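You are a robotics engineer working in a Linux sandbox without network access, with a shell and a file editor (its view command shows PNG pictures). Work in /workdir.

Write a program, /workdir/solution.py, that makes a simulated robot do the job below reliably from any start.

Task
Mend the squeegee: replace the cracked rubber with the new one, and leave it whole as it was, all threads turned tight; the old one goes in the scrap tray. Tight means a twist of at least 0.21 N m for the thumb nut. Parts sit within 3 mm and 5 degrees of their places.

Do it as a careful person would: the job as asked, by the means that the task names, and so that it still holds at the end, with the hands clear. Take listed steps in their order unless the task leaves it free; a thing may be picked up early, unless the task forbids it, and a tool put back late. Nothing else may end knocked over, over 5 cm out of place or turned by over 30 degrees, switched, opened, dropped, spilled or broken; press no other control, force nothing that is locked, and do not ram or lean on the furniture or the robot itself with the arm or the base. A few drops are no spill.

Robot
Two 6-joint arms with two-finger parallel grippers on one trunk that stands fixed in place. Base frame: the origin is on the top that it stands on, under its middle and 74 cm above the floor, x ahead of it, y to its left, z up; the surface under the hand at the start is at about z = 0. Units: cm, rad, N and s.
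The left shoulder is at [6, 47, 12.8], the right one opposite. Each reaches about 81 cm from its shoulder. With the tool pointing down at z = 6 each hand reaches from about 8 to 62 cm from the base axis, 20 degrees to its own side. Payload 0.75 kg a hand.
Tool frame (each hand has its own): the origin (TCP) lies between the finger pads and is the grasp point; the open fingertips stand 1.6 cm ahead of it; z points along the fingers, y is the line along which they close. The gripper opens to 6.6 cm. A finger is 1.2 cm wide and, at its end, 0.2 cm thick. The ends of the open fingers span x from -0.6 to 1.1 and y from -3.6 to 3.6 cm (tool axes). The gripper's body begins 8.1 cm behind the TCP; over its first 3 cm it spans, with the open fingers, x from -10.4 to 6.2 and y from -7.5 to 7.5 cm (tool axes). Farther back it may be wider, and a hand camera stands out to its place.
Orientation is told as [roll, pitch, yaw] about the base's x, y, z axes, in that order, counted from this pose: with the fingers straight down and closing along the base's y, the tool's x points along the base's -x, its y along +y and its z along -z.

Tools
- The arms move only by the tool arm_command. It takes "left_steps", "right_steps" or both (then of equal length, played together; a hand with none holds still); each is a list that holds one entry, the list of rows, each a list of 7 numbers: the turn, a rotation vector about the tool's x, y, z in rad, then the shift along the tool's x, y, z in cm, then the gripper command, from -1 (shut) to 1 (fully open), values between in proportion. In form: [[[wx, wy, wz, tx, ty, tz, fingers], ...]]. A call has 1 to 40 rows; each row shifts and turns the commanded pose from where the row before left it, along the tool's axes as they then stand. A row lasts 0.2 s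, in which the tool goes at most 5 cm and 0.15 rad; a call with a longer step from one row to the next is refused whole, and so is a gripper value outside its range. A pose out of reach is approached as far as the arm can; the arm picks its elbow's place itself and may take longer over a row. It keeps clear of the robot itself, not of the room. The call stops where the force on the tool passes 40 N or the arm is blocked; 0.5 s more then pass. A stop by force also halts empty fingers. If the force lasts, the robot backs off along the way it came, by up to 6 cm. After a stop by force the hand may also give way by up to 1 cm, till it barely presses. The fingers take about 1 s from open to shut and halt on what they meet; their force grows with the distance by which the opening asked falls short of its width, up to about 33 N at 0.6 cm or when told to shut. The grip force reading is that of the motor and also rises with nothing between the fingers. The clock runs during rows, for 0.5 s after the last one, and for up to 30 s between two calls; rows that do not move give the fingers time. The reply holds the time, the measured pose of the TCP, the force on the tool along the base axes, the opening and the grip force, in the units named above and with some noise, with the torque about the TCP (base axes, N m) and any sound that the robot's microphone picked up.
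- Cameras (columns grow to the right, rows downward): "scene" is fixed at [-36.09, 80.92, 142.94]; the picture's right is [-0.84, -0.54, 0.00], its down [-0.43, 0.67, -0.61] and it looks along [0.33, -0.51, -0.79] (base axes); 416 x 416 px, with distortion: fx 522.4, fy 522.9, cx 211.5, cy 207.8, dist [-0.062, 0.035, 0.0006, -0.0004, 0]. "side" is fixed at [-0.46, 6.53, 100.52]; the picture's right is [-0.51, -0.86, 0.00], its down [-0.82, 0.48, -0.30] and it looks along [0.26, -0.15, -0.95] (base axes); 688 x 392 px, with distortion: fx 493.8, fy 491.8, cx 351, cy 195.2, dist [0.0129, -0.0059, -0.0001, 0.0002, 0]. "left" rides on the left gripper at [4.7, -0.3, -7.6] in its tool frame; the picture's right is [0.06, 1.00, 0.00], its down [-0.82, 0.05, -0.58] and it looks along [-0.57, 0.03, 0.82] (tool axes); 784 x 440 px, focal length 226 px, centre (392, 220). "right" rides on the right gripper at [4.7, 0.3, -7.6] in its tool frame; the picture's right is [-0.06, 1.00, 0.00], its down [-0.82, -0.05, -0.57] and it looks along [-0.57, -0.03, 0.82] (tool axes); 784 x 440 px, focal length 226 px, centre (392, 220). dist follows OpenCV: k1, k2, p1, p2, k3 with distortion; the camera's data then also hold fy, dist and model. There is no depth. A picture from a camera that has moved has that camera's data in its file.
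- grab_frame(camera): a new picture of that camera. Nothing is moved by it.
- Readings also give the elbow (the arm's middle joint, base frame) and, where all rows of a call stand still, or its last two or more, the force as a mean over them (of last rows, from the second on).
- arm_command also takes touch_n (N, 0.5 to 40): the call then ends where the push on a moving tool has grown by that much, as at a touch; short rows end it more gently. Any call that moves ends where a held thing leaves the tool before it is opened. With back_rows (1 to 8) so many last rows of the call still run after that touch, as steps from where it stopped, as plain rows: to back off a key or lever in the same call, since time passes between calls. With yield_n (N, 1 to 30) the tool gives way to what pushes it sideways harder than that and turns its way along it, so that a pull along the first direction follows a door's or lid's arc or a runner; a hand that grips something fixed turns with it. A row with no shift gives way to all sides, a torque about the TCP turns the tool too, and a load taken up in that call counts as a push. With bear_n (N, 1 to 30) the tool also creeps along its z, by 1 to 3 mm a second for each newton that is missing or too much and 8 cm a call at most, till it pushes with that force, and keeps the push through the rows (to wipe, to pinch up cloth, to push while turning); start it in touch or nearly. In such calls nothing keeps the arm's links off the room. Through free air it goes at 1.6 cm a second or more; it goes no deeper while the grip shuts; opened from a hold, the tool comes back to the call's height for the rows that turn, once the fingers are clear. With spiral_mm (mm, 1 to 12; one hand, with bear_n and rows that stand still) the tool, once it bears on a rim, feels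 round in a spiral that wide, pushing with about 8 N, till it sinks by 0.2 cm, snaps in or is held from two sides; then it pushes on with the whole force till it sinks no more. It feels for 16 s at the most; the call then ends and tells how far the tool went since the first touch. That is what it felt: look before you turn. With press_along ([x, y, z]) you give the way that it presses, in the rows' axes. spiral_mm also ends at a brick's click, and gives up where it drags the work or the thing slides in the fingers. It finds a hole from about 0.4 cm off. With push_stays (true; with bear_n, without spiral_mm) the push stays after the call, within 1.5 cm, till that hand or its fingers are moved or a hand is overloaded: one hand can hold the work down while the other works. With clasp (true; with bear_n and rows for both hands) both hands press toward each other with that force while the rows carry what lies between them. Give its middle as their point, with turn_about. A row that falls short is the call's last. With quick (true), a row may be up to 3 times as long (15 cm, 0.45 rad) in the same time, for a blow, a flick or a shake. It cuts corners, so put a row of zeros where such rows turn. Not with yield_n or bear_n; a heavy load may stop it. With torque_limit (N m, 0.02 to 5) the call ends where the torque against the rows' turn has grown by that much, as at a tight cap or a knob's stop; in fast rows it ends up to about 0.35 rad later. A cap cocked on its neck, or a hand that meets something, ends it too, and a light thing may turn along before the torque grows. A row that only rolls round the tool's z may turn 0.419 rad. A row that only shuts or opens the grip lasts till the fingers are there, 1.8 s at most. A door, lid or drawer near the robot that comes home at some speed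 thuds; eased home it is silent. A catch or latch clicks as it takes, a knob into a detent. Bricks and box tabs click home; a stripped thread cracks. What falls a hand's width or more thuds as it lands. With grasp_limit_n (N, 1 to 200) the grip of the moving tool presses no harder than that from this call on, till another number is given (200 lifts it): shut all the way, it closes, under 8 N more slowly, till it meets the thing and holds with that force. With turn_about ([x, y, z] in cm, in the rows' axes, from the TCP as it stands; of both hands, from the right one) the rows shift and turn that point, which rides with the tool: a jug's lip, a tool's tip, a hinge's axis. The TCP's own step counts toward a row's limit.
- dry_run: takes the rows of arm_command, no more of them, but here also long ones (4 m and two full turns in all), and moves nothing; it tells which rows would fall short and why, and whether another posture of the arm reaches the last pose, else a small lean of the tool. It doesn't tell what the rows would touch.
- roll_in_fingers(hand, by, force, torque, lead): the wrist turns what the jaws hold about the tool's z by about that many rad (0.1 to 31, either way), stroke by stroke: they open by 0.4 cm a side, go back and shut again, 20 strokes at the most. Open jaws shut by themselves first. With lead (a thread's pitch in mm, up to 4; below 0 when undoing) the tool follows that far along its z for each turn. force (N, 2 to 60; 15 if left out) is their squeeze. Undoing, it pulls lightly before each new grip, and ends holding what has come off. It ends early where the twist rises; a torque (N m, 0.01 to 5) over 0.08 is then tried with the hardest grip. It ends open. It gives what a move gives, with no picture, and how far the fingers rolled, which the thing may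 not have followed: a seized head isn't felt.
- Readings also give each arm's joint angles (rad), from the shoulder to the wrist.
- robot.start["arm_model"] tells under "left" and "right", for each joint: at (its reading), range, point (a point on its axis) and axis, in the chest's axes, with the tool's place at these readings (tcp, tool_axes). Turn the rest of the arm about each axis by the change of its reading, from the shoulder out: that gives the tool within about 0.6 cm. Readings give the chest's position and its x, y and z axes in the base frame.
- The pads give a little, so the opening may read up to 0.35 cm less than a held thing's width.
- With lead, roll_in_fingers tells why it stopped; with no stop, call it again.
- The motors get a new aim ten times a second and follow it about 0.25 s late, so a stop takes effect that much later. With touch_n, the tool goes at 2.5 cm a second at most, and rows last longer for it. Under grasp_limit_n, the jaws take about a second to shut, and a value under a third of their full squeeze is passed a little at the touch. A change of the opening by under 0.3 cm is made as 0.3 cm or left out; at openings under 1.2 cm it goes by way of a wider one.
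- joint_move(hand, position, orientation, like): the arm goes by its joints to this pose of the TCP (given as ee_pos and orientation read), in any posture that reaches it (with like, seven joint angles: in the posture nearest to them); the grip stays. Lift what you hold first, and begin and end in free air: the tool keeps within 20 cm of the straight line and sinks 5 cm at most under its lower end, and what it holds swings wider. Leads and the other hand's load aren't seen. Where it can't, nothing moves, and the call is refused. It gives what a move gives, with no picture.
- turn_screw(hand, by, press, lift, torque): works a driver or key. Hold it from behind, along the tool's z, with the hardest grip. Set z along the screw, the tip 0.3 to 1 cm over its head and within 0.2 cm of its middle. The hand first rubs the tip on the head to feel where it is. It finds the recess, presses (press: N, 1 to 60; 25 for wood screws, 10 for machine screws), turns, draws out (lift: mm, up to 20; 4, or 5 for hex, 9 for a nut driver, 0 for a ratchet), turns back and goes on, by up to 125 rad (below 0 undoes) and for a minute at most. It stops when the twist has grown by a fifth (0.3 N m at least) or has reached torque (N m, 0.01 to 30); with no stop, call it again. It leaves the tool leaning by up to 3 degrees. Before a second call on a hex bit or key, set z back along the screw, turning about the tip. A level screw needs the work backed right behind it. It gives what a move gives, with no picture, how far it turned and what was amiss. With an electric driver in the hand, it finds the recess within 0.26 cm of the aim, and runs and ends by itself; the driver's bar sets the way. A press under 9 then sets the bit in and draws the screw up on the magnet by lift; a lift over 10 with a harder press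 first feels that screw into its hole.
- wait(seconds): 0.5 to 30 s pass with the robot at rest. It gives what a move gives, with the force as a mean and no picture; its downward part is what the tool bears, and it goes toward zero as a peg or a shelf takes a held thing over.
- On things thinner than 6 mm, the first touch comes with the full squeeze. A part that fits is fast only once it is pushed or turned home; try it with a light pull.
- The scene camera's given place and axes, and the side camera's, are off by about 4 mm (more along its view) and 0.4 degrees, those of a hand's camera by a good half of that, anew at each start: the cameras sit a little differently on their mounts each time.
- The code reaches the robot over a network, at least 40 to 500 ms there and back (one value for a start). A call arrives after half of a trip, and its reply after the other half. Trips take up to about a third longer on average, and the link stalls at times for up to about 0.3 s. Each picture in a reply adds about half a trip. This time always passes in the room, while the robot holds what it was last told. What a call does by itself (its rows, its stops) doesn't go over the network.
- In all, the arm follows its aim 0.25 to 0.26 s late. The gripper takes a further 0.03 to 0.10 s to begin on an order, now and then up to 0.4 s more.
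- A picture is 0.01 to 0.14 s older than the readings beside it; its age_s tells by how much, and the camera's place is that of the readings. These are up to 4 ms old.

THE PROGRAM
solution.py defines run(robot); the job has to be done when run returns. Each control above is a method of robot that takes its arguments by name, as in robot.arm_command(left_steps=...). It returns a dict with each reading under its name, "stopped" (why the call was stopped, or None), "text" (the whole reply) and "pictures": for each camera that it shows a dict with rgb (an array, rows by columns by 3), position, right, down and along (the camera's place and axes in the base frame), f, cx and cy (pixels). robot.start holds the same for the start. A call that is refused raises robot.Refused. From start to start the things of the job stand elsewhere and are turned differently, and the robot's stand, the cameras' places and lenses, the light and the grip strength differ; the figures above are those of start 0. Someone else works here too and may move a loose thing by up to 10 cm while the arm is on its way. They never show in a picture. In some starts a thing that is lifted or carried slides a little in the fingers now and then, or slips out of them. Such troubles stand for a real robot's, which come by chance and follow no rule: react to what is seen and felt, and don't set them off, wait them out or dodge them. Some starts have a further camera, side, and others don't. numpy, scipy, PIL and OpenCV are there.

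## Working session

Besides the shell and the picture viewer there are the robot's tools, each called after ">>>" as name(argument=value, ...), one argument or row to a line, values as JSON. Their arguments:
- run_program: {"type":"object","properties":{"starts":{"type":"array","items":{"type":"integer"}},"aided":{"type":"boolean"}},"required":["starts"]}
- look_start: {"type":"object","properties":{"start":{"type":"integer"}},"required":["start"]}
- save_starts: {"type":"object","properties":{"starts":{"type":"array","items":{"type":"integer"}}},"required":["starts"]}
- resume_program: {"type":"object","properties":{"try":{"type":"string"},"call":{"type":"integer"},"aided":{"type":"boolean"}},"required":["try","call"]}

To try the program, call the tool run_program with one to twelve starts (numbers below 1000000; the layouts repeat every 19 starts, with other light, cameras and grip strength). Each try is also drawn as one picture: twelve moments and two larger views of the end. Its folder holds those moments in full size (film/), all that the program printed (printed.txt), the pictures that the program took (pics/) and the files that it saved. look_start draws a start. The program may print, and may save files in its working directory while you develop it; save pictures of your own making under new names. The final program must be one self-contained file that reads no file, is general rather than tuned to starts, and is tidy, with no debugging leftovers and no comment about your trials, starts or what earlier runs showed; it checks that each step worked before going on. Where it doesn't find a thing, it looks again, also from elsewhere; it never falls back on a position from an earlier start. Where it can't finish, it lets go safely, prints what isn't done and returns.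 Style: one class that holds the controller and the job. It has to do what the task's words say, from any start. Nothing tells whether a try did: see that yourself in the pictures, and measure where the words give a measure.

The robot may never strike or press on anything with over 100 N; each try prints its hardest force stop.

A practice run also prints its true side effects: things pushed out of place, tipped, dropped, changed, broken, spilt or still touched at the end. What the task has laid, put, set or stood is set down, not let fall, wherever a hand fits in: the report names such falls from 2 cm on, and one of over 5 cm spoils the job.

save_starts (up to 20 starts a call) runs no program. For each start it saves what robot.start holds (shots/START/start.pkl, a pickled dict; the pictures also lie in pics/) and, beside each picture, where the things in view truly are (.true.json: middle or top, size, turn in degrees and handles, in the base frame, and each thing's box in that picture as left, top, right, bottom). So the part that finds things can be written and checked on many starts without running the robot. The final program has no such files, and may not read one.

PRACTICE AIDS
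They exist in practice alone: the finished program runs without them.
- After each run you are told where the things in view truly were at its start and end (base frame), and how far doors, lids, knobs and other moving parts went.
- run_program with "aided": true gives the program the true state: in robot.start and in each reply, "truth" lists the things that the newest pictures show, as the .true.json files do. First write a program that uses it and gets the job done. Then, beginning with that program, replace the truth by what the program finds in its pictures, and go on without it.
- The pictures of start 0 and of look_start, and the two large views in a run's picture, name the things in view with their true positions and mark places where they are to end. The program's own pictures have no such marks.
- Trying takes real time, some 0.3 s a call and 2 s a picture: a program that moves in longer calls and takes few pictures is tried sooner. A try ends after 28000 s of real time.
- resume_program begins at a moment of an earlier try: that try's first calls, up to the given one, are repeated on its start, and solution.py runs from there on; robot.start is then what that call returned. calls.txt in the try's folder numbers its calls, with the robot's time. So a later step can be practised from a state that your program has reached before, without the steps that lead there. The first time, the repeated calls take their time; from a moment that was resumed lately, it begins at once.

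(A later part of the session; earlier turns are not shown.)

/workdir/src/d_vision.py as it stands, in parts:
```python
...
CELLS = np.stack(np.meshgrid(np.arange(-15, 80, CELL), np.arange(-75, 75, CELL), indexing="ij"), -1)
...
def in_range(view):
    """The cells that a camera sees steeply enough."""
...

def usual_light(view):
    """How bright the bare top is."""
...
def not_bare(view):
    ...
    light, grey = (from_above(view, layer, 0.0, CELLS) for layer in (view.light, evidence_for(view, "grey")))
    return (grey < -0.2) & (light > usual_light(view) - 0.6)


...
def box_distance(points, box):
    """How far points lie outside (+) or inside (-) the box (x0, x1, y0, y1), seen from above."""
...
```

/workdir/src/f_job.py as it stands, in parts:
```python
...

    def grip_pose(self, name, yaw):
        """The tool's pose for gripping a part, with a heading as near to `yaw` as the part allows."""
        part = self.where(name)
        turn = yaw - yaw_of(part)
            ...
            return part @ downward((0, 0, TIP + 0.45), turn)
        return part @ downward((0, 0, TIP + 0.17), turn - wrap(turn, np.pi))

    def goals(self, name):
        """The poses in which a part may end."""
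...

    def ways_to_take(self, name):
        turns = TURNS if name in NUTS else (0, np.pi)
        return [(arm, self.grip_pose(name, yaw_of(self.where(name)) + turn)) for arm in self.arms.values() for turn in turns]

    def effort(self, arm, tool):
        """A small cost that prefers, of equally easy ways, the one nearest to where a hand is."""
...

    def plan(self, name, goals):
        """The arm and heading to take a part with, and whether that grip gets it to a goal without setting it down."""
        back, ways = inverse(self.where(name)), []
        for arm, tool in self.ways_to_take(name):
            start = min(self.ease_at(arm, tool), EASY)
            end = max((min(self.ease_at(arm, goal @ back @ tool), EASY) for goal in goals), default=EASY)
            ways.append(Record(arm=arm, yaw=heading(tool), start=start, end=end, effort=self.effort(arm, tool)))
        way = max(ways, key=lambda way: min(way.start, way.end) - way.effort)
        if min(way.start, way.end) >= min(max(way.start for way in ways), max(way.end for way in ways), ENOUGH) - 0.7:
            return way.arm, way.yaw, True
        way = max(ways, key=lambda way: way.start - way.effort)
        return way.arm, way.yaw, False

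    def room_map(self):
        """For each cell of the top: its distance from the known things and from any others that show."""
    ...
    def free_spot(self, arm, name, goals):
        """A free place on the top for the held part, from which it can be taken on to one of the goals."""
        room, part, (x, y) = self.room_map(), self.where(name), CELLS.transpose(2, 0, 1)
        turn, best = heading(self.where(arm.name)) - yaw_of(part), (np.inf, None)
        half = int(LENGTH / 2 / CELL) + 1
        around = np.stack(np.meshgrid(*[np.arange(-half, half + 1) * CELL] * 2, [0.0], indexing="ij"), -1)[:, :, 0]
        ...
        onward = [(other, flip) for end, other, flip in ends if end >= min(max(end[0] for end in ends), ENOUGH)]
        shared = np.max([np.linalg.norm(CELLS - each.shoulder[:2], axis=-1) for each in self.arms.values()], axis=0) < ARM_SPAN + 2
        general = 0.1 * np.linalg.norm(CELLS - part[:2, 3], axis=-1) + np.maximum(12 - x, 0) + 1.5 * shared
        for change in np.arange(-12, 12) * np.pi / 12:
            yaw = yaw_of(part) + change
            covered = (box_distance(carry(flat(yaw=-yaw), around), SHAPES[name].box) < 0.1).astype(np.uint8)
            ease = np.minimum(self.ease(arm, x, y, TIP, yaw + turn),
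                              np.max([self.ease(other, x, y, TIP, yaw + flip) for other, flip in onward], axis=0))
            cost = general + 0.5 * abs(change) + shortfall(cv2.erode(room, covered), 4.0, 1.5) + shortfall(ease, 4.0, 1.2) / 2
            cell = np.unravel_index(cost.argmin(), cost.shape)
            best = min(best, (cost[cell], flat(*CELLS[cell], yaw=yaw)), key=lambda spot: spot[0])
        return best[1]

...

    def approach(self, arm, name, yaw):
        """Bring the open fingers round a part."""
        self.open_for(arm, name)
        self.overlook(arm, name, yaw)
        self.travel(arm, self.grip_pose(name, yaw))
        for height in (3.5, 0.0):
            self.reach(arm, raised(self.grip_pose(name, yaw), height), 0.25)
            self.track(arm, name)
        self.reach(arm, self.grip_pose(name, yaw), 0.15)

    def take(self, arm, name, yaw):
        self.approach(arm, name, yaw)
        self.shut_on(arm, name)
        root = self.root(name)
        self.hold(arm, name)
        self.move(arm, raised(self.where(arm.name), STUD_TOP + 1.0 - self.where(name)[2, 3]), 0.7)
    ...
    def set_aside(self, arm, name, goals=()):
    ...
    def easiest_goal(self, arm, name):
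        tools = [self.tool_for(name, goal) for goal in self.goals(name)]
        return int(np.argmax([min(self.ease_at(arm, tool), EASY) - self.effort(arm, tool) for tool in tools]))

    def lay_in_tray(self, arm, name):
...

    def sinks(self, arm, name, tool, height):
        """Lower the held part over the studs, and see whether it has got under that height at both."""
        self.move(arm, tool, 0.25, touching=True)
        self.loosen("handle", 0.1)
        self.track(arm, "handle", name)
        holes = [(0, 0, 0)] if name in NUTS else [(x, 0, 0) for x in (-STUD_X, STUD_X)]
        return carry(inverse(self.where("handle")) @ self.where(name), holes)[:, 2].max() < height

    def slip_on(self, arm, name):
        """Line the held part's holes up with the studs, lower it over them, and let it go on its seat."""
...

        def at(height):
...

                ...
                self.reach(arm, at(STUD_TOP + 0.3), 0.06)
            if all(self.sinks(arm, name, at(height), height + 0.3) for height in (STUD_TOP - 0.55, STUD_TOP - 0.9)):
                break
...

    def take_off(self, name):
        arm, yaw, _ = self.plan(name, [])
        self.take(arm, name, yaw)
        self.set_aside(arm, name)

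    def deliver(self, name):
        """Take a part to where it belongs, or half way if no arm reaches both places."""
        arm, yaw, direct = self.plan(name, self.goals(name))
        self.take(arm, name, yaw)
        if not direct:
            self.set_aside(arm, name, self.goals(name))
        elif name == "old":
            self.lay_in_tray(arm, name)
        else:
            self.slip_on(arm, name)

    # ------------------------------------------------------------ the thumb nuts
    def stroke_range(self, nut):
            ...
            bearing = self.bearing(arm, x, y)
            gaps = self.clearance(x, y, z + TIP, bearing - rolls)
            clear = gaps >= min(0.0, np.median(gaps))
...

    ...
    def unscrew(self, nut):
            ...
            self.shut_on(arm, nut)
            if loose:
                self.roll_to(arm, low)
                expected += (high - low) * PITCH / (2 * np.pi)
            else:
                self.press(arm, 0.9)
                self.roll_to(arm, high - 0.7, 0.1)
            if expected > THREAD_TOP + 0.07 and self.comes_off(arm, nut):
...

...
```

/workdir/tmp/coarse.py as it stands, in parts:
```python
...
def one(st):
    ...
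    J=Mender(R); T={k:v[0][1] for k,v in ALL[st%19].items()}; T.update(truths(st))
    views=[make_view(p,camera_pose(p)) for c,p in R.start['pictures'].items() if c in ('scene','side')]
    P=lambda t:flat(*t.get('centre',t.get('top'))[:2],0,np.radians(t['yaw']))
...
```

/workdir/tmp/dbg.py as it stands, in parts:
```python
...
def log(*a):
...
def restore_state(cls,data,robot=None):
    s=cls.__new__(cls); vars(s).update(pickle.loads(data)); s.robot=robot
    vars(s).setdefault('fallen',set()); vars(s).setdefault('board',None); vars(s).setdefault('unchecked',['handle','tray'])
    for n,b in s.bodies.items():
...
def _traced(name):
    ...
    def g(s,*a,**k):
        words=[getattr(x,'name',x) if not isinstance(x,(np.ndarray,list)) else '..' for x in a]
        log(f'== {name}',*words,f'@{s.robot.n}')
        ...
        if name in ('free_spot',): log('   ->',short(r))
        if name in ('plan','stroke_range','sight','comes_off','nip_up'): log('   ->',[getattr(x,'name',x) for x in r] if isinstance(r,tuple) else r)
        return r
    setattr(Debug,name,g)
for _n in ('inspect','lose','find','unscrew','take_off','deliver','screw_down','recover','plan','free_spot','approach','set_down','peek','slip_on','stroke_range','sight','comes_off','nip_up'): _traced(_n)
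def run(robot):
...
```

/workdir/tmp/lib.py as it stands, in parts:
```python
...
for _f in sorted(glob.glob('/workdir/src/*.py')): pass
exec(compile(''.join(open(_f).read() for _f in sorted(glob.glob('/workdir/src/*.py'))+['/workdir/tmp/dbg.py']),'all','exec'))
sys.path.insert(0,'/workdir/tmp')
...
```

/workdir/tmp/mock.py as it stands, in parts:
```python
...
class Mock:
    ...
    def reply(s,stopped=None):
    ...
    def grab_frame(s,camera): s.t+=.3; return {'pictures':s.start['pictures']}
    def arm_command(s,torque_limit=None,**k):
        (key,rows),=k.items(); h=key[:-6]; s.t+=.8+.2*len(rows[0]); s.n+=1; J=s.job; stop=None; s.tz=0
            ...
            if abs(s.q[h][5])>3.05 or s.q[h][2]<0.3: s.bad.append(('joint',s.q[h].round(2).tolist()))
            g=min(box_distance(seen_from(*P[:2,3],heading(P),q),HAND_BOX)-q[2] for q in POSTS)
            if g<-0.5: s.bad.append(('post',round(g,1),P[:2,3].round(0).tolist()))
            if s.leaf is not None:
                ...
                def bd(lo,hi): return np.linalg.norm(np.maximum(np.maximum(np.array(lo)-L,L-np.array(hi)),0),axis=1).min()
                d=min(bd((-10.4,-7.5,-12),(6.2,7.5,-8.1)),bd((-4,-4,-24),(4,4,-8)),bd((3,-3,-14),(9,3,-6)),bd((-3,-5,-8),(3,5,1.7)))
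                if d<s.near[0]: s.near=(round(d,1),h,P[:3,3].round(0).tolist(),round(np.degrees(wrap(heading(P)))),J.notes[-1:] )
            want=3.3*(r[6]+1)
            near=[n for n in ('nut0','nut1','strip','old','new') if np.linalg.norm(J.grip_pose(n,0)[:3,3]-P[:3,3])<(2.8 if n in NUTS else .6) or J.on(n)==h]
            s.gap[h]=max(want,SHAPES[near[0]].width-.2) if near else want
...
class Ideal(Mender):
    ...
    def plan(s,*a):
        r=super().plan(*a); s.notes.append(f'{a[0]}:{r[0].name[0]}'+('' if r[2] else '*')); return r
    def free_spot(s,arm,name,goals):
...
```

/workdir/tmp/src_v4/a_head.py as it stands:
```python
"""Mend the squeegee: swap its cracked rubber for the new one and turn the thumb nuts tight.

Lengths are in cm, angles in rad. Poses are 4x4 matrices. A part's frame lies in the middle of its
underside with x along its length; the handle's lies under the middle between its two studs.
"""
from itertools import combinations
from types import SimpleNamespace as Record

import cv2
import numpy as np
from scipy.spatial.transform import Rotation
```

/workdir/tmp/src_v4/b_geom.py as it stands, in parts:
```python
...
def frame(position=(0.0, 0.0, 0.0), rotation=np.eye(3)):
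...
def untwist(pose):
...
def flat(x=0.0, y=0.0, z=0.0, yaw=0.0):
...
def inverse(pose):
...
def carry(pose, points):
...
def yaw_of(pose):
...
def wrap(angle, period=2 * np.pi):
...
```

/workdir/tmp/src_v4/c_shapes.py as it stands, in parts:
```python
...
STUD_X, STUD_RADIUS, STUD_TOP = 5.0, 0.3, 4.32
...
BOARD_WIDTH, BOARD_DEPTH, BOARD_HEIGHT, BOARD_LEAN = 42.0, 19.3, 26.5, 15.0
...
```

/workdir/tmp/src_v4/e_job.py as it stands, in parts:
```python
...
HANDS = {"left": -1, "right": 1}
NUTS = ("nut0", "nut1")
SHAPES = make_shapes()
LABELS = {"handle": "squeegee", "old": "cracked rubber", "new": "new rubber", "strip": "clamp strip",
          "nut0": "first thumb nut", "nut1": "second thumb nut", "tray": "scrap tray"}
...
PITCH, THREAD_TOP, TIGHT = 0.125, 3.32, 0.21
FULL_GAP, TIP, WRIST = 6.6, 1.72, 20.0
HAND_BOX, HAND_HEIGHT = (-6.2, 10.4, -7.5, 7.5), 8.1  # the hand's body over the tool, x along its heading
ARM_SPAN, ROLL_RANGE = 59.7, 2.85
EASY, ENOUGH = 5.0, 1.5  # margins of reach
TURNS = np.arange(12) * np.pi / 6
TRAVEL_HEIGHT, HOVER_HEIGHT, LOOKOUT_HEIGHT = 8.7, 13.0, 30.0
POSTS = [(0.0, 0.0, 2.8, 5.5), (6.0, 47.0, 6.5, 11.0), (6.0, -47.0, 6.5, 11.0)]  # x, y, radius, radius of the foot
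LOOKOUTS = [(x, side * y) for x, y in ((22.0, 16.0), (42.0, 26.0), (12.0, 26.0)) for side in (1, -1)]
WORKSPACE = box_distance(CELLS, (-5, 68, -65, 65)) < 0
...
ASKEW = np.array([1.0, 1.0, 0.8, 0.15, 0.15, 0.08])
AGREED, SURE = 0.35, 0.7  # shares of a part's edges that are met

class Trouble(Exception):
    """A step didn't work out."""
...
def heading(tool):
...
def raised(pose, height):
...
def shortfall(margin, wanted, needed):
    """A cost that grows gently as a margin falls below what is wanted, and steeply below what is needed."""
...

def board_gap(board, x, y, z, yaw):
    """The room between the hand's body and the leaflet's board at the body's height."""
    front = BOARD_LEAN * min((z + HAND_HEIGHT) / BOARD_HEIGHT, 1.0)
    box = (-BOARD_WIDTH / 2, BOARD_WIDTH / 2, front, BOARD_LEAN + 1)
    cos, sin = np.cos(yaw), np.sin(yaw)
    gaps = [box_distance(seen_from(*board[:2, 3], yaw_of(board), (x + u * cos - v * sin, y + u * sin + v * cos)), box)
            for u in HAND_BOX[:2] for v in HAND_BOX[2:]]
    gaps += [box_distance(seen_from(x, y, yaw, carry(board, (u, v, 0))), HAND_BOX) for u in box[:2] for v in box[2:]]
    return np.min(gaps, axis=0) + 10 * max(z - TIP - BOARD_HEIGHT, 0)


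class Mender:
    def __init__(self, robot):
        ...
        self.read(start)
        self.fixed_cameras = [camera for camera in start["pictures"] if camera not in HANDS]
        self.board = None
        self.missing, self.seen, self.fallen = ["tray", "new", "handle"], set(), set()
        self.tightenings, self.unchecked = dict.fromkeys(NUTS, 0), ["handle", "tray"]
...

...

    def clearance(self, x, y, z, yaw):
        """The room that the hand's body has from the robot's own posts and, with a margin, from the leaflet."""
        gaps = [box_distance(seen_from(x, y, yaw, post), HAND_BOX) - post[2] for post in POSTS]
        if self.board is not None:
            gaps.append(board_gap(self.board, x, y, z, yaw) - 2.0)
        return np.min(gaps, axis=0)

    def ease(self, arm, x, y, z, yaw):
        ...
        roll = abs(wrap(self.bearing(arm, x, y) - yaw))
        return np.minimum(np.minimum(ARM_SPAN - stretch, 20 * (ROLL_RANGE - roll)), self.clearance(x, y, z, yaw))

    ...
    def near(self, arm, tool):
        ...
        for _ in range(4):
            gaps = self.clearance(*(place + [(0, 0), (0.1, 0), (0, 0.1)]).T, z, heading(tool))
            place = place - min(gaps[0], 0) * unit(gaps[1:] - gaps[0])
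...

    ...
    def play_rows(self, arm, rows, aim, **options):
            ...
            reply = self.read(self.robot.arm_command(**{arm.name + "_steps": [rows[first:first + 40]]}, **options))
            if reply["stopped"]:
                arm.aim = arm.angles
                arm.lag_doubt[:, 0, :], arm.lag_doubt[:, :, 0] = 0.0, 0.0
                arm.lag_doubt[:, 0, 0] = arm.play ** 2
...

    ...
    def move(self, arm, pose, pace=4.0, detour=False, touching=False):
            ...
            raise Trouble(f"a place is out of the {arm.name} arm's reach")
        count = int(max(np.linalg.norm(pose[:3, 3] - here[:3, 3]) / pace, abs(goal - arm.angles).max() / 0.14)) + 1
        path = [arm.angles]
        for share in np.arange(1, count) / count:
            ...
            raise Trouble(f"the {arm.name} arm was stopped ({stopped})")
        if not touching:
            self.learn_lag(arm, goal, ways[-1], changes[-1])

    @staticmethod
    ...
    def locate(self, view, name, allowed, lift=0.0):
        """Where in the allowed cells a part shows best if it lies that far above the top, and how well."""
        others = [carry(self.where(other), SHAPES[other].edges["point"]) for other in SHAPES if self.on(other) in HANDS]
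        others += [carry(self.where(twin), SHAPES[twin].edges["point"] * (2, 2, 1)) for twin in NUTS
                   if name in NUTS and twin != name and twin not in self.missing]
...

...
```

```bash
cd /workdir && sed -i "s/^    views=\[make_view/    T.setdefault('squeegee leaflet',{3:dict(centre=[53.6,-8.6],yaw=-90),5:dict(centre=[59.8,-3.5],yaw=-90),10:dict(centre=[59.2,1.5],yaw=-85)}.get(st%19))\n&/" tmp/coarse.py && time OMP_NUM_THREADS=1 timeout 570 python tmp/coarse.py | tail -n +5
```

```text
 42 B0.71(1,-1,0)   B0.70(1,-0,-2)   t: 0.94/2  ----    n: 0.97/1  ----    h: 0.61/1  ----    [[-22, -47, 72], [-67, -127, 46]]
 43 B0.75(-0,-0,-2)   B0.86(1,1,-3)   t: 0.07/2  0.96/0  n: 0.96/0  0.97/0  h: 0.79/0  0.78/0  [[-12, 100, 98], [1, 0, 111]]
 44 B0.72(-0,1,-1)   B0.55(-0,1,2)   t: 0.95/1  0.96/0  n: 0.79/1  0.96/0  h: 0.78/1  0.78/0  [[-31, 50, 69], [-18, 19, 131]]
 45 B0.58(0,-1,1)   B0.69(-0,-3,1)?? t: 0.94/2  0.96/0  n: 0.66/1  0.70/1  h: 0.70/1  0.81/0  [[-51, 67, 93], [-18, 13, 95]]
 46 B0.53(1,0,-1)   B0.74(-0,-0,-2)   t: 0.53/1  0.97/0  n: 0.54/3  0.97/0  h: 0.71/2  0.74/1  [[-39, 87, 88], [-8, 5, 99]]
 47 B0.81(0,-1,-1)   B0.85(-1,-2,-2)   t: 0.71/3  0.71/0  n: 0.95/3  0.90/0  h: 0.76/3  0.80/1  [[-45, 87, 80], [6, 21, 106]]
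 48 B0.90(-0,-0,-0)   B1.00(1,-1,-1)   t: 0.97/1  0.96/1  n: 0.97/1  0.97/1  h: 0.79/1  0.67/1  [[-17, -17, 148], [61, 19, 116]]
 49 B0.78(-0,1,-1)   B0.70(-0,1,-1)   t: 0.96/1  0.97/0  n: 0.96/1  0.97/1  h: 0.81/1  0.80/1  [[-15, -36, 85], [-22, 0, 132]]
 50 B0.81(-0,-0,0)   B1.00(-1,-0,-1)   t: 0.91/2  0.96/0  n: 0.94/2  0.96/1  h: 0.56/2  0.79/0  [[-87, 85, 115], [-2, -12, 110]]
 51 B0.91(-0,1,0)   B1.00(-0,2,-2)   t: 0.96/1  0.96/0  n: 0.94/1  0.96/1  h: 0.79/1  0.80/0  [[7, 59, 93], [-2, -6, 111]]
 52 B0.75(-1,-0,-0)   B0.72(-2,-0,-1)   t: 0.53/4  0.63/0  n: 0.90/2  0.97/1  h: 0.80/2  0.77/1  [[-33, 58, 76], [11, 12, 113]]
 53 B0.77(-1,-0,-2)   B0.58(-1,0,-2)   t: 0.94/2  0.00/38  n: 0.95/1  0.00/88  h: 0.78/2  0.00/58  [[-27, -43, 68], [-40, 71, 32]]
 54 B0.96(-0,0,-1)   B0.94(-0,0,-2)   t: 0.59/1  0.49/2  n: 0.85/1  0.89/1  h: 0.77/1  0.63/1  [[-11, 45, 89], [52, 43, 138]]
 55 B0.82(0,0,-2)   B0.80(1,1,0)   t: 0.95/1  0.95/1  n: 0.94/1  0.97/1  h: 0.72/1  0.78/1  [[-18, 39, 82], [12, -11, 105]]
 56 B0.97(1,-1,-0)   B1.00(0,-1,-1)   t: 0.66/2  0.94/0  n: 0.95/1  0.97/1  h: 0.74/1  0.71/1  [[-34, -41, 100], [27, 19, 118]]
 57 B0.84(0,-0,0)   B0.78(-1,-1,-2)   t: 0.96/1  0.39/0  n: 0.05/93  0.97/1  h: 0.80/1  0.70/1  [[-4, -47, 86], [-2, 25, 134]]
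 58 B0.85(-1,0,1)   B0.86(-1,1,-1)   t: 0.91/1  0.83/1  n: 0.97/1  0.79/1  h: 0.73/0  0.79/0  [[-29, -89, 93], [-3, -29, 140]]
 59 B0.72(-0,0,1)   B0.79(-1,1,-0)   t: 0.92/1  0.00/35  n: 0.97/0  0.96/1  h: 0.70/1  0.81/1  [[-40, -55, 101], [12, -10, 101]]
 60 B0.45(-0,0,1)   B0.57(-3,1,0)   t: 0.96/1  0.97/1  n: 0.98/1  0.89/0  h: 0.81/1  0.79/1  [[-31, -62, 112], [-3, -5, 101]]
 61 B0.72(1,0,0)   B0.92(2,1,1)   t: 0.31/7  0.96/1  n: 0.96/2  0.97/1  h: 0.78/1  0.80/1  [[-37, 91, 141], [-5, 14, 100]]
 62 B0.78(0,-1,-1)   B0.80(-3,0,-7)?? t: 0.94/1  0.95/1  n: 0.32/1  0.96/1  h: 0.74/0  0.78/0  [[-33, -60, 68], [1, -3, 111]]
 63 B0.64(0,-1,-2)   B0.64(3,1,-0)   t: 0.97/1  0.97/1  n: 0.89/1  0.96/0  h: 0.81/1  0.80/0  [[-28, 49, 72], [-11, -34, 127]]
 64 B0.74(1,0,0)   B0.75(0,-1,-1)   t: 0.97/1  0.91/0  n: 0.97/1  0.96/0  h: 0.75/1  0.75/0  [[-24, 50, 75], [18, 7, 102]]
 65 B0.76(-1,-0,-1)   B0.80(-1,-0,-2)   t: 0.97/1  0.96/0  n: 0.96/1  0.97/1  h: 0.81/1  0.78/0  [[-22, -54, 111], [16, 1, 104]]
 66 B0.82(1,-0,-0)   B0.91(-1,1,2)   t: 0.90/0  0.96/0  n: 0.95/0  0.97/0  h: 0.79/1  0.81/0  [[-16, -55, 76], [0, 17, 105]]
 67 B1.00(1,-1,1)   B1.00(0,-1,-0)   t: 0.96/1  0.88/1  n: 0.97/1  0.94/0  h: 0.71/0  0.80/0  [[46, -11, 119], [-21, 59, 91]]
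 68 B0.63(0,-0,1)   B0.73(1,1,-3)   t: 0.89/1  0.96/0  n: 0.66/3  0.97/0  h: 0.59/0  0.80/0  [[-44, 51, 59], [-7, 23, 99]]
 69 B0.93(0,0,-1)   B0.89(0,1,1)   t: 0.93/1  0.74/1  n: 0.39/1  0.89/1  h: 0.25/1  0.77/1  [[-3, -54, 92], [26, -2, 109]]
 70 B1.00(1,-0,0)   B1.00(0,-0,-3)   t: 0.57/2  0.95/1  n: 0.90/1  0.96/0  h: 0.79/1  0.78/0  [[-20, 87, 108], [20, 9, 114]]
 71 B0.66(-0,0,0)   B0.75(-1,-1,1)   t: 0.48/1  0.95/0  n: 0.87/2  0.81/1  h: 0.79/2  0.79/0  [[-35, 64, 67], [-6, -11, 110]]
 72 B0.75(-1,0,-0)   B0.78(-1,1,1)   t: 0.94/1  0.96/0  n: 0.35/4  0.97/0  h: 0.80/1  0.82/0  [[-19, -51, 117], [-5, 22, 101]]
 73 B0.78(1,0,1)   B0.90(0,1,1)   t: 0.97/1  0.54/0  n: 0.98/1  0.96/1  h: 0.57/1  0.70/1  [[5, -47, 88], [57, 6, 142]]
 74 B0.80(0,0,-1)   B0.73(1,-0,-2)   t: 0.95/1  0.83/0  n: 0.59/1  0.97/1  h: 0.79/1  0.82/1  [[-24, -55, 78], [-24, -2, 132]]
 75 B0.97(-0,0,-1)   B1.00(-1,1,2)   t: 0.78/0  0.97/0  n: 0.91/1  0.97/1  h: 0.70/1  0.80/1  [[-52, -47, 82], [-30, 30, 146]]
 76 B0.76(0,-1,0)   B0.89(0,-0,-1)   t: 0.42/4  0.86/1  n: 0.95/0  0.96/0  h: 0.75/0  0.80/0  [[-18, 68, 108], [-9, -4, 98]]
 77 B0.80(0,1,1)   B0.89(1,0,-1)   t: 0.93/2  0.71/0  n: 0.96/1  0.82/1  h: 0.70/2  0.79/1  [[-22, -89, 97], [0, 11, 108]]
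 78 B0.81(-1,0,-0)   B1.00(-1,0,-0)   t: 0.94/0  0.00/48  n: 0.96/0  0.91/0  h: 0.68/0  0.74/0  [[53, -58, 77], [14, 7, 102]]
 79 B0.83(-0,-0,-0)   B0.67(-1,-0,-2)   t: 0.94/2  0.97/0  n: 0.97/1  0.97/0  h: 0.78/1  0.80/0  [[-27, -60, 77], [-14, -8, 109]]
 80 B0.73(-1,1,0)   B0.72(-1,2,-1)   t: 0.52/3  0.94/1  n: 0.97/2  0.09/10  h: 0.35/2  0.26/1  [[-9, 68, 117], [7, -51, 84]]
 81 B0.97(0,0,-2)   B1.00(-0,-0,-4)   t: 0.95/2  0.97/0  n: 0.96/2  0.98/0  h: 0.78/2  0.79/0  [[-38, 81, 106], [1, 26, 110]]
 82 B0.65(0,1,-1)   B0.67(-1,1,-2)   t: 0.95/1  0.97/1  n: 0.96/1  0.97/0  h: 0.78/1  0.80/0  [[-4, -45, 84], [-4, -9, 134]]
 83 B0.76(-0,0,-1)   B0.69(1,1,1)   t: 0.96/1  0.89/1  n: 0.95/0  0.97/1  h: 0.79/1  0.80/1  [[-24, 49, 76], [-20, 22, 130]]
 84 B0.84(-0,0,1)   B0.69(-0,0,1)   t: 0.93/1  0.57/0  n: 0.92/1  0.97/0  h: 0.75/1  0.81/0  [[-26, -45, 63], [15, -1, 139]]
 85 B0.75(0,0,1)   B0.75(-2,2,-0)   t: 0.88/0  0.93/0  n: 0.95/0  0.97/0  h: 0.75/1  0.80/1  [[-17, -57, 73], [4, -10, 106]]
 86 B0.90(0,-1,-1)   B1.00(2,0,-2)   t: 0.90/1  0.37/1  n: 0.00/20  0.97/1  h: 0.75/1  0.79/1  [[-18, 102, 82], [2, 18, 110]]
 87 B0.80(-0,-0,-1)   B0.78(-1,-1,-2)   t: 0.96/2  0.97/0  n: 0.97/2  0.61/3  h: 0.71/1  0.77/1  [[-29, 44, 81], [22, -11, 103]]
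 88 B0.92(1,-1,0)   B0.97(-0,-2,-1)   t: 0.94/1  0.91/0  n: 0.96/2  0.81/1  h: 0.71/1  0.74/0  [[-25, 34, 93], [33, 15, 113]]
 89 B0.79(0,-0,0)   B0.81(0,-1,-2)   t: 0.97/1  0.95/1  n: 0.96/1  0.97/0  h: 0.80/1  0.78/0  [[-22, -41, 92], [14, 6, 113]]
 90 B0.72(-0,0,-1)   B0.67(1,0,0)   t: 0.48/0  0.22/6  n: 0.86/1  0.96/1  h: 0.80/1  0.74/0  [[-36, 63, 67], [15, 29, 109]]
 91 B0.82(-0,1,-0)   B0.75(-0,1,1)   t: 0.94/1  0.95/0  n: 0.59/1  0.96/1  h: 0.77/0  0.81/0  [[-40, -79, 140], [-26, 19, 131]]
 92 B0.92(-1,-0,0)   B0.99(0,1,0)   t: 0.96/2  0.93/2  n: 0.63/2  0.90/1  h: 0.78/3  0.46/1  [[15, 84, 63], [-95, -200, 152]]
 93 B0.70(-0,1,-1)   B0.66(-1,1,-2)   t: 0.95/0  0.50/1  n: 0.46/2  0.97/1  h: 0.74/1  0.74/1  [[-14, -48, 88], [8, -15, 139]]
 94 B0.86(1,-0,2)   B0.95(2,1,-1)   t: 0.92/1  0.96/1  n: 0.95/2  0.97/1  h: 0.55/1  0.79/0  [[-14, 68, 90], [-19, -4, 116]]
 95 B0.66(-0,0,-1)   B0.78(0,0,-1)   t: 0.93/0  0.97/1  n: 0.96/0  0.97/0  h: 0.40/2  0.80/1  [[15, 49, 87], [1, -24, 98]]
 96 B0.85(-0,0,0)   B0.83(-1,1,-1)   t: 0.94/1  0.48/1  n: 0.97/1  0.97/0  h: 0.77/1  0.70/0  [[7, -54, 91], [45, 4, 145]]
 97 B0.59(-0,0,1)   B0.69(-0,0,1)   t: 0.90/2  0.11/1  n: 0.97/1  0.97/0  h: 0.65/2  0.77/0  [[-23, -52, 63], [-2, 4, 98]]
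real	1m52.724s
user	3m39.538s
sys	0m1.161s
```

```bash
cd /workdir && python - <<'EOF'
def sub(path, *pairs):
    s=open(path).read()
    for a,b in pairs:
        assert s.count(a)==1,(path,s.count(a),a)
        s=s.replace(a,b)
    open(path,'w').write(s)
sub('src/a_head.py',("from itertools import combinations","from itertools import combinations, product"))
sub('src/d_vision.py',
("    return (grey < -0.2) & (light > usual_light(view) - 0.6)","    return (grey < -0.2) & (light > usual_light(view) - 0.6) & in_range(view)"))
sub('src/e_job.py',
("""HAND_BOX, HAND_HEIGHT = (-6.2, 10.4, -7.5, 7.5), 8.1  # the hand's body over the tool, x along its heading
ARM_SPAN, ROLL_RANGE = 59.7, 2.85
EASY, ENOUGH = 5.0, 1.5  # margins of reach
""","""# Fingers, knuckles and body of a hand: boxes with x along its heading, and their heights over the tool's origin.
HAND = [((-1.5, 1.5, -4.0, 4.0), -TIP), ((-2.4, 2.4, -7.0, 7.0), 3.3), ((-6.2, 10.4, -7.5, 7.5), 8.1)]
ARM_SPAN, ROLL_RANGE = 59.7, 2.85
EASY, ENOUGH = 4.0, 1.5  # margins of reach
"""),
("LOOKOUTS = [","FOOT_HEIGHT = 9.0\nLOOKOUTS = ["),
("AGREED, SURE = 0.35, 0.7  # shares of a part's edges that are met","AGREED = 0.35  # the share of a part's edges that has to be met"),
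('''def board_gap(board, x, y, z, yaw):
    """The room between the hand's body and the leaflet's board at the body's height."""
    front = BOARD_LEAN * min((z + HAND_HEIGHT) / BOARD_HEIGHT, 1.0)
    box = (-BOARD_WIDTH / 2, BOARD_WIDTH / 2, front, BOARD_LEAN + 1)
    cos, sin = np.cos(yaw), np.sin(yaw)
    gaps = [box_distance(seen_from(*board[:2, 3], yaw_of(board), (x + u * cos - v * sin, y + u * sin + v * cos)), box)
            for u in HAND_BOX[:2] for v in HAND_BOX[2:]]
    gaps += [box_distance(seen_from(x, y, yaw, carry(board, (u, v, 0))), HAND_BOX) for u in box[:2] for v in box[2:]]
    return np.min(gaps, axis=0) + 10 * max(z - TIP - BOARD_HEIGHT, 0)
''','''def board_gap(board, box, x, y, z, yaw):
    """The room between the leaflet's leaning board and a box whose underside lies at this pose."""
    above = (-BOARD_WIDTH / 2, BOARD_WIDTH / 2, BOARD_LEAN * min(z / BOARD_HEIGHT, 1.0), BOARD_LEAN + 1)
    cos, sin = np.cos(yaw), np.sin(yaw)
    gaps = [box_distance(seen_from(*board[:2, 3], yaw_of(board), (x + u * cos - v * sin, y + u * sin + v * cos)), above)
            for u, v in product(box[:2], box[2:])]
    gaps += [box_distance(seen_from(x, y, yaw, carry(board, (u, v, 0))), box) for u, v in product(above[:2], above[2:])]
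    return np.min(gaps, axis=0) + 10 * max(z - BOARD_HEIGHT, 0)
'''),
("""        self.fixed_cameras = [camera for camera in start["pictures"] if camera not in HANDS]
        self.board = None
""","""        self.fixed_cameras = [camera for camera, picture in start["pictures"].items()
                              if camera == "scene" or camera == "side" and -picture["along"][2] > 0.55]
        self.board, self.failed_grips = None, []
"""),
('''    def clearance(self, x, y, z, yaw):
        """The room that the hand's body has from the robot's own posts and, with a margin, from the leaflet."""
        gaps = [box_distance(seen_from(x, y, yaw, post), HAND_BOX) - post[2] for post in POSTS]
        if self.board is not None:
            gaps.append(board_gap(self.board, x, y, z, yaw) - 2.0)
        return np.min(gaps, axis=0)
''','''    def clearance(self, arm, x, y, z, yaw):
        """The room that a hand and its load have from the robot's own posts and, with a margin, from the leaflet."""
        boxes, gaps, name = list(HAND), [], self.held_by(arm)
        if name:
            behind, _, below = self.bodies[name].pose[:3, 3]
            boxes.append((np.subtract(SHAPES[name].box, (behind, behind, 0, 0)), -below))
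        for box, height in boxes:
            gaps += [box_distance(seen_from(x, y, yaw, place), box) - (foot if z + height < FOOT_HEIGHT else radius)
                     for *place, radius, foot in POSTS]
            if self.board is not None:
                gaps.append(board_gap(self.board, box, x, y, z + height, yaw) - 2.0)
        return np.min(gaps, axis=0)
'''),
("20 * (ROLL_RANGE - roll)), self.clearance(x, y, z, yaw))","20 * (ROLL_RANGE - roll)), self.clearance(arm, x, y, z, yaw))"),
("gaps = self.clearance(*(place","gaps = self.clearance(arm, *(place"),
('''            if reply["stopped"]:
                arm.aim = arm.angles
''','''            if reply["stopped"] or "bear_n" in options:
                arm.aim = arm.angles
'''),
('''        count = int(max(np.linalg.norm(pose[:3, 3] - here[:3, 3]) / pace, abs(goal - arm.angles).max() / 0.14)) + 1
''','''        length = np.linalg.norm(pose[:3, 3] - here[:3, 3])
        count = int(max(length / pace, abs(goal - arm.angles).max() / 0.14)) + 1
'''),
('''        if not touching:
            self.learn_lag(arm, goal, ways[-1], changes[-1])
''','''        if touching:
            return
        if np.linalg.norm(pose[:3, 3] - self.where(arm.name)[:3, 3]) > min(1.3 + 0.3 * length, 4.0):
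            raise Trouble(f"the {arm.name} arm fell short of its aim")
        self.learn_lag(arm, goal, ways[-1], changes[-1])
'''),
('''        others = [carry(self.where(other), SHAPES[other].edges["point"]) for other in SHAPES if self.on(other) in HANDS]
''','''        if not allowed.any():
            return None, 0.0
        others = [carry(self.where(other), SHAPES[other].edges["point"]) for other in SHAPES if self.on(other) in HANDS]
'''),
)
sub('src/f_job.py',
('''    def grip_pose(self, name, yaw):
        """The tool's pose for gripping a part, with a heading as near to `yaw` as the part allows."""
''','''    def grip_pose(self, name, yaw, shift=0.0):
        """The tool's pose for gripping a part, that far from its middle, with a heading as near to `yaw` as it allows."""
'''),
("turn - wrap(turn, np.pi))\n","turn - wrap(turn, np.pi)) @ frame((shift, 0, 0))\n"),
('''    def ways_to_take(self, name):
        turns = TURNS if name in NUTS else (0, np.pi)
        return [(arm, self.grip_pose(name, yaw_of(self.where(name)) + turn)) for arm in self.arms.values() for turn in turns]

''','''    def strain(self, arm, tool):
        """A cost for working near the limits of an arm's reach."""
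        return shortfall(self.ease_at(arm, tool), EASY, 0.3)

'''),
('''    def plan(self, name, goals):
        """The arm and heading to take a part with, and whether that grip gets it to a goal without setting it down."""
        back, ways = inverse(self.where(name)), []
        for arm, tool in self.ways_to_take(name):
            start = min(self.ease_at(arm, tool), EASY)
            end = max((min(self.ease_at(arm, goal @ back @ tool), EASY) for goal in goals), default=EASY)
            ways.append(Record(arm=arm, yaw=heading(tool), start=start, end=end, effort=self.effort(arm, tool)))
        way = max(ways, key=lambda way: min(way.start, way.end) - way.effort)
        if min(way.start, way.end) >= min(max(way.start for way in ways), max(way.end for way in ways), ENOUGH) - 0.7:
            return way.arm, way.yaw, True
        way = max(ways, key=lambda way: way.start - way.effort)
        return way.arm, way.yaw, False
''','''    def hindrance(self, name, tool):
        """A cost for fingers that would come down on another part, and for each like grip that has failed."""
        across = SHAPES[name].width / 2 + np.array([0.4, 1.0])
        tips = carry(tool, list(product((-0.7, 0.9), np.r_[across, -across], [TIP - 0.1])))
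        hit = any((carry(inverse(self.where(other)), tips) @ solid.normals.T < solid.offsets).all(1).any()
                  for other in SHAPES if other != name for solid in SHAPES[other].solids if not solid.hollow)
        alike = [np.linalg.norm(untwist(inverse(tool) @ failed) * [1, 1, 1, 3, 3, 3]) < 2 for failed in self.failed_grips]
        return 30 * hit + 6 * sum(alike)

    def plan(self, name, goals):
        """The easiest way to take a part, and whether that grip gets it to a goal without setting it down."""
        part, ways = self.where(name), []
        turns, shifts = (TURNS, [0]) if name in NUTS else ((0, np.pi), (0, -3, 3, -6, 6))
        for arm, turn, shift in product(self.arms.values(), turns, shifts):
            tool = self.grip_pose(name, yaw_of(part) + turn, shift)
            start = self.strain(arm, tool) + self.effort(arm, tool) + self.hindrance(name, tool) + abs(shift)
            end = min((self.strain(arm, goal @ inverse(part) @ tool) for goal in goals), default=0.0)
            ways.append(Record(arm=arm, tool=tool, shift=shift, start=start, end=np.inf if shift else end))
        by_halves = min(way.end for way in ways) + 8
        way = min(ways, key=lambda way: way.start + min(way.end, by_halves))
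        return way, way.end < by_halves
'''),
('''        room, part, (x, y) = self.room_map(), self.where(name), CELLS.transpose(2, 0, 1)
        turn, best = heading(self.where(arm.name)) - yaw_of(part), (np.inf, None)
''','''        room, part, tool = self.room_map(), self.where(name), self.where(arm.name)
        turn, best, (x, y) = heading(tool) - yaw_of(part), (np.inf, None), CELLS[::2, ::2].transpose(2, 0, 1)
'''),
('''        shared = np.max([np.linalg.norm(CELLS - each.shoulder[:2], axis=-1) for each in self.arms.values()], axis=0) < ARM_SPAN + 2
        general = 0.1 * np.linalg.norm(CELLS - part[:2, 3], axis=-1) + np.maximum(12 - x, 0) + 1.5 * shared
''','''        shared = np.max([np.hypot(x - each.shoulder[0], y - each.shoulder[1]) for each in self.arms.values()], axis=0) < ARM_SPAN + 2
        general = 0.1 * np.hypot(x - part[0, 3], y - part[1, 3]) + np.maximum(12 - x, 0) + 1.5 * shared
'''),
('''            ease = np.minimum(self.ease(arm, x, y, TIP, yaw + turn),
''','''            dx, dy, _ = carry(flat(yaw=change), tool[:3, 3] - part[:3, 3])
            ease = np.minimum(self.ease(arm, x + dx, y + dy, TIP, yaw + turn),
'''),
('''shortfall(cv2.erode(room, covered), 4.0, 1.5) + shortfall(ease, 4.0, 1.2) / 2
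''','''shortfall(cv2.erode(room, covered)[::2, ::2], 4.0, 1.5) + shortfall(ease, EASY, 1.2) / 2
'''),
("flat(*CELLS[cell], yaw=yaw)), key","flat(x[cell], y[cell], yaw=yaw)), key"),
('''    def approach(self, arm, name, yaw):
''','''    def approach(self, arm, name, yaw, shift=0.0):
'''),
('''        self.travel(arm, self.grip_pose(name, yaw))
        for height in (3.5, 0.0):
            self.reach(arm, raised(self.grip_pose(name, yaw), height), 0.25)
            self.track(arm, name)
        self.reach(arm, self.grip_pose(name, yaw), 0.15)

    def take(self, arm, name, yaw):
        self.approach(arm, name, yaw)
        self.shut_on(arm, name)
        root = self.root(name)
''','''        self.travel(arm, self.grip_pose(name, yaw, shift))
        for height in (3.5, 0.0):
            self.reach(arm, raised(self.grip_pose(name, yaw, shift), height), 0.25)
            self.track(arm, name)
        self.reach(arm, self.grip_pose(name, yaw, shift), 0.15)
        if self.miss(arm, self.grip_pose(name, yaw, shift)) > 0.5:
            raise Trouble(f"the fingers don't get round the {LABELS[name]}")

    def take(self, name, way):
        arm, root = way.arm, self.root(name)
        self.failed_grips.append(way.tool)
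        self.approach(arm, name, heading(way.tool), way.shift)
        self.shut_on(arm, name)
        self.failed_grips.pop()
'''),
("return int(np.argmax([min(self.ease_at(arm, tool), EASY) - self.effort(arm, tool) for tool in tools]))","return int(np.argmin([self.strain(arm, tool) + self.effort(arm, tool) for tool in tools]))"),
('''    def sinks(self, arm, name, tool, height):
        """Lower the held part over the studs, and see whether it has got under that height at both."""
        self.move(arm, tool, 0.25, touching=True)
        self.loosen("handle", 0.1)
        self.track(arm, "handle", name)
        holes = [(0, 0, 0)] if name in NUTS else [(x, 0, 0) for x in (-STUD_X, STUD_X)]
        return carry(inverse(self.where("handle")) @ self.where(name), holes)[:, 2].max() < height
''','''    def is_under(self, arm, name, height):
        """Look whether the held part has got under that height at its studs."""
        self.loosen("handle", 0.1)
        self.track(arm, "handle", name)
        holes = [(0, 0, 0)] if name in NUTS else [(x, 0, 0) for x in (-STUD_X, STUD_X)]
        return carry(inverse(self.where("handle")) @ self.where(name), holes)[:, 2].max() < height

    def sinks(self, arm, name, at):
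        """Lower the held part over the studs; if it lands on their tops, feel round for its holes."""
        for height in (STUD_TOP - 0.55, STUD_TOP - 0.9):
            self.move(arm, at(height), 0.25, touching=True)
            if not self.is_under(arm, name, height + 0.3):
                self.play_rows(arm, [np.zeros(6)] * 3, arm.aim, bear_n=4, spiral_mm=4)
                self.loosen("handle", 0.3)
                return self.is_under(arm, name, STUD_TOP - 0.6)
        return True
'''),
("            if all(self.sinks(arm, name, at(height), height + 0.3) for height in (STUD_TOP - 0.55, STUD_TOP - 0.9)):","            if self.sinks(arm, name, at):"),
('''        arm, yaw, _ = self.plan(name, [])
        self.take(arm, name, yaw)
        self.set_aside(arm, name)
''','''        way, _ = self.plan(name, [])
        self.take(name, way)
        self.set_aside(way.arm, name)
'''),
('''        arm, yaw, direct = self.plan(name, self.goals(name))
        self.take(arm, name, yaw)
        if not direct:
            self.set_aside(arm, name, self.goals(name))
        elif name == "old":
            self.lay_in_tray(arm, name)
        else:
            self.slip_on(arm, name)
''','''        way, direct = self.plan(name, self.goals(name))
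        self.take(name, way)
        if not direct:
            self.set_aside(way.arm, name, self.goals(name))
        elif name == "old":
            self.lay_in_tray(way.arm, name)
        else:
            self.slip_on(way.arm, name)
'''),
("gaps = self.clearance(x, y, z + TIP, bearing - rolls)","gaps = self.clearance(arm, x, y, z + TIP, bearing - rolls)"),
('''            if loose:
                self.roll_to(arm, low)
                expected += (high - low) * PITCH / (2 * np.pi)
            else:
                self.press(arm, 0.9)
''','''            self.press(arm, 0.35 if loose else 0.9)
            if loose:
                self.roll_to(arm, low)
                expected += (high - low) * PITCH / (2 * np.pi)
            else:
'''),
)
sub('tmp/dbg.py',
("if name in ('plan','stroke_range'","if name=='plan': log('   ->',r[0].arm.name,round(heading(r[0].tool),2),'shift',r[0].shift,'cost',round(r[0].start,1),round(r[0].end,1),r[1])\n        if name in ('sinks','stroke_range'"),
("'comes_off','nip_up'): _traced","'comes_off','nip_up','sinks'): _traced"),
("not isinstance(x,(np.ndarray,list))","not isinstance(x,(np.ndarray,list)) and not callable(x)"),
("vars(s).setdefault('board',None);","vars(s).setdefault('board',None); vars(s).setdefault('failed_grips',[]);"))
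sub('tmp/mock.py',
("""            g=min(box_distance(seen_from(*P[:2,3],heading(P),q),HAND_BOX)-q[2] for q in POSTS)
""","""            B=J.board; J.board=None; g=J.clearance(J.arms[h],*P[:3,3],heading(P)); J.board=B
"""),
("bd((-3,-5,-8),(3,5,1.7)))","bd((-3,-5,-8),(3,5,1.7)),bd((-9,-2.7,1),(9,2.7,2)) if J.held_by(J.arms[h]) in ('old','new','strip') else 99)"),
("np.linalg.norm(J.grip_pose(n,0)[:3,3]-P[:3,3])<(2.8 if n in NUTS else .6)","min(np.linalg.norm(J.grip_pose(n,0,k)[:3,3]-P[:3,3]) for k in ((0,) if n in NUTS else (0,-3,3,-6,6)))<(2.8 if n in NUTS else .6)"),
("s.notes.append(f'{a[0]}:{r[0].name[0]}'+('' if r[2] else '*'))","s.notes.append(f'{a[0]}:{r[0].arm.name[0]}'+('' if r[1] else '*')+(str(r[0].shift) if r[0].shift else '')+(f'({r[0].start+min(r[0].end,99)*r[1]:.0f})' if r[0].start+min(r[0].end,99)*r[1]>5 else ''))"),
("def arm_command(s,torque_limit=None,**k):","def arm_command(s,torque_limit=None,bear_n=None,spiral_mm=None,**k):"))
EOF
python - <<'EOF'
import pickle,glob,numpy as np
print(sorted(round(-pickle.load(open(f,'rb'))['pictures']['side']['along'][2],2) for f in glob.glob('/workdir/shots/*/start.pkl'))[:10])
EOF
time OMP_NUM_THREADS=1 timeout 570 python tmp/mock.py 2>&1 | grep -v "is mended" | sort -n | cut -c1-330
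```

```text
[np.float64(0.16), np.float64(0.19), np.float64(0.39), np.float64(0.49), np.float64(0.69), np.float64(0.82), np.float64(0.91), np.float64(0.91), np.float64(0.91), np.float64(0.92)]
0 t 850 calls 392 nut0:r[-2.9,2.9] nut1:r[-2.9,2.9] strip:r old:l new:r strip:r nut0:r nut0:r[-2.9,2.9] nut1:r nut1:r[-2.9,2.9] nut0:r[-2.9,2.9] nut1:r[-2.9,2.9] [] 0 LEAF (np.float64(6.1), 'left', [32.0, 22.0, 1.0], -79, ['old:l'])
1 t 868 calls 396 nut0:l[-2.9,2.9] nut1:r[-2.9,2.9] strip:r old:l new:r strip:r nut0:l nut0:l[-2.9,2.9] nut1:r nut1:r[-2.9,2.9] nut0:l[-2.9,2.9] nut1:l[-2.9,2.9] [] 0 LEAF (np.float64(9.2), 'right', [37.0, -7.0, 3.0], 99, ['strip:r'])
2 t 875 calls 409 nut0:r[-2.9,2.9] nut1:r[-2.9,2.9] strip:r old:r* old:l new:r strip:r nut0:r nut0:r[-2.9,2.9] nut1:r(8) nut1:r[-2.9,2.9] nut0:r[-2.9,2.9] nut1:r[-2.9,2.9] [] 0 LEAF (np.float64(4.5), 'right', [41.0, -2.0, 3.0], -42, ['nut1:r[-2.9,2.9]'])
3 t 898 calls 409 nut0:r[-2.9,2.9] nut1:r[-2.9,2.9] strip:r old:r* old:l new:r strip:r nut0:r nut0:r[-2.9,2.9] nut1:r nut1:r[-2.9,2.9] nut0:r[-2.9,2.9] nut1:r[-2.9,2.9] [] 0 LEAF (np.float64(4.0), 'right', [31.0, -6.0, 3.0], 16, ['new:r'])
4 t 900 calls 401 nut0:l[-2.9,2.9] nut1:r[-2.9,2.9] strip:l old:l new:r strip:l nut0:l nut0:l[-2.9,2.9] nut1:r nut1:r[-2.9,2.9] nut0:l[-2.9,2.9] nut1:r[-2.9,2.9] [] 0 LEAF (np.float64(4.9), 'right', [35.0, -2.0, 3.0], -37, ['nut1:r[-2.9,2.9]'])
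5 t 861 calls 392 nut0:r[-2.9,2.9] nut1:r[-2.9,2.9] strip:r old:r new:r strip:r nut0:r nut0:r[-2.9,2.9] nut1:r nut1:r[-2.9,2.9] nut0:r[-2.9,2.9] nut1:r[-2.9,2.9] [('post', np.float64(-0.9), [26.0, -37.0]), ('post', np.float64(-0.9), [26.0, -37.0]), ('post', np.float64(-0.9), [26.0, -37.0])] 4 LEAF (np.float64(5.4), 'right', [37.
6 t 929 calls 443 nut0:r[-1.1,2.9] nut1:r[-2.9,2.9] strip:l old:l new:r strip:l nut0:r nut0:r[-1.1,2.9] nut1:r nut1:r[-2.9,2.9] nut0:r[-1.1,2.9] nut1:r[-2.9,2.9] [] 0 LEAF (np.float64(6.0), 'left', [29.0, 11.0, 3.0], -92, ['strip:l'])
7 t 1215 calls 647 nut0:l[-2.6,-0.4] nut1:r[-0.1,2.9] strip:r*6(13) old:l*-6(19) old:l new:r(99) strip:r(87) nut0:l nut0:l[-2.6,-0.4] nut1:r nut1:r[-0.1,2.9] nut0:r[0.2,2.4] nut1:r[-0.1,2.9] [('post', np.float64(-1.7), [10.0, -3.0]), ('post', np.float64(-1.7), [10.0, -3.0]), ('post', np.float64(-1.7), [10.0, -3.0])] 34 LEAF (np.
8 t 835 calls 392 nut0:r[-2.9,2.9] nut1:r[-2.9,2.9] strip:r old:l new:l strip:r nut0:r nut0:r[-2.9,2.9] nut1:r nut1:r[-2.9,2.9] nut0:r[-2.9,2.9] nut1:r[-2.9,2.9] [] 0 LEAF (np.float64(2.7), 'left', [42.0, 5.0, 1.0], -56, ['new:l'])
9 t 873 calls 406 nut0:r[-2.9,2.9] nut1:r[-2.9,2.9] strip:r old:r* old:l new:r strip:r nut0:r nut0:r[-2.9,2.9] nut1:r nut1:r[-2.9,2.9] nut0:r[-2.9,2.9] nut1:r[-2.9,2.9] [] 0 LEAF (np.float64(7.2), 'right', [40.0, -5.0, 3.0], -51, ['new:r'])
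10 t 1108 calls 594 nut0:r[-2.9,2.9] nut1:r[-0.9,1.0] strip:r old:r* old:l new:r strip:r nut0:r nut0:r[-2.9,2.9] nut1:r nut1:r[-0.9,1.0] nut0:r[-2.9,2.9] nut1:r[-0.9,1.0] [('post', np.float64(-0.9), [16.0, -33.0]), ('post', np.float64(-0.9), [16.0, -33.0]), ('post', np.float64(-0.9), [16.0, -33.0])] 425 LEAF (np.float64(6.6), 'r
11 t 835 calls 392 nut0:l[-2.9,2.9] nut1:l[-2.9,2.9] strip:l old:l new:r strip:l nut0:l nut0:l[-2.9,2.9] nut1:l nut1:l[-2.9,2.9] nut0:l[-2.9,2.9] nut1:l[-2.9,2.9] [] 0 LEAF (np.float64(3.4), 'left', [34.0, 22.0, 10.0], 71, ['old:l'])
12 t 896 calls 420 nut0:r[-2.9,2.9] nut1:r[-2.9,2.9] strip:r old:r* old:l new:r*-6(12) new:r strip:r nut0:r nut0:r[-2.9,2.9] nut1:r nut1:r[-2.9,2.9] nut0:r[-2.9,2.9] nut1:r[-2.9,2.9] [] 0 LEAF (np.float64(5.0), 'right', [40.0, -31.0, 3.0], 55, ['strip:r'])
13 t 876 calls 408 nut0:r[-2.9,2.9] nut1:r[-2.9,2.9] strip:r old:r* old:l(10) new:r strip:r nut0:r nut0:r[-2.9,2.9] nut1:r nut1:r[-2.9,2.9] nut0:r[-2.9,2.9] nut1:r[-2.9,2.9] [('post', np.float64(-1.0), [8.0, -11.0]), ('post', np.float64(-1.0), [8.0, -11.0]), ('post', np.float64(-1.0), [8.0, -11.0])] 6 LEAF (np.float64(4.5), 'rig
14 t 1054 calls 545 nut0:l[-2.9,0.1] nut1:l[-2.9,1.1] strip:l(9) old:l*-6(12) old:l new:r(81) strip:l(9) nut0:l nut0:l[-2.9,0.1] nut1:l nut1:l[-2.9,1.1] nut0:l[-2.9,0.1] nut1:l[-2.9,1.1] [('post', np.float64(-0.5), [12.0, 3.0]), ('post', np.float64(-0.5), [12.0, 3.0]), ('post', np.float64(-0.5), [12.0, 3.0])] 6 LEAF (np.float64(
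15 t 867 calls 407 nut0:l[-2.9,2.9] nut1:l[-2.9,2.9] strip:l old:l new:r* new:l strip:l nut0:l nut0:l[-2.9,2.9] nut1:l nut1:l[-2.9,2.9] nut0:l[-2.9,2.9] nut1:l[-2.9,2.9] [('joint', [0.98, 0.83, 0.28, 0.0, 2.04, 0.98])] 1 LEAF (np.float64(4.6), 'left', [34.0, 22.0, -0.0], 107, ['nut0:l[-2.9,2.9]'])
16 t 894 calls 400 nut0:l[-2.9,2.9] nut1:r[-2.9,2.9] strip:r old:l new:r strip:r nut0:l nut0:l[-2.9,2.9] nut1:r nut1:r[-2.9,2.9] nut0:l[-2.9,2.9] nut1:r[-2.9,2.9] [] 0 LEAF (np.float64(1.3), 'right', [51.0, -15.0, 9.0], -118, ['new:r'])
17 t 837 calls 392 nut0:r[-2.9,2.9] nut1:r[-2.9,2.9] strip:r old:l new:r strip:r nut0:r nut0:r[-2.9,2.9] nut1:r nut1:r[-2.9,2.9] nut0:r[-2.9,2.9] nut1:r[-2.9,2.9] [] 0 LEAF (np.float64(2.8), 'right', [26.0, -20.0, -0.0], -158, ['nut0:r[-2.9,2.9]'])
18 t 864 calls 406 nut0:r[-2.9,2.9] nut1:r[-2.9,2.9] strip:r old:r* old:l new:r(5) strip:r nut0:r nut0:r[-2.9,2.9] nut1:r nut1:r[-2.9,2.9] nut0:r[-2.9,2.9] nut1:r[-2.9,2.9] [('post', np.float64(-0.8), [12.0, -25.0]), ('post', np.float64(-0.8), [12.0, -25.0]), ('post', np.float64(-0.8), [12.0, -25.0])] 8 LEAF (np.float64(2.8), 'r
real	1m9.567s
user	2m10.783s
sys	0m0.403s
```

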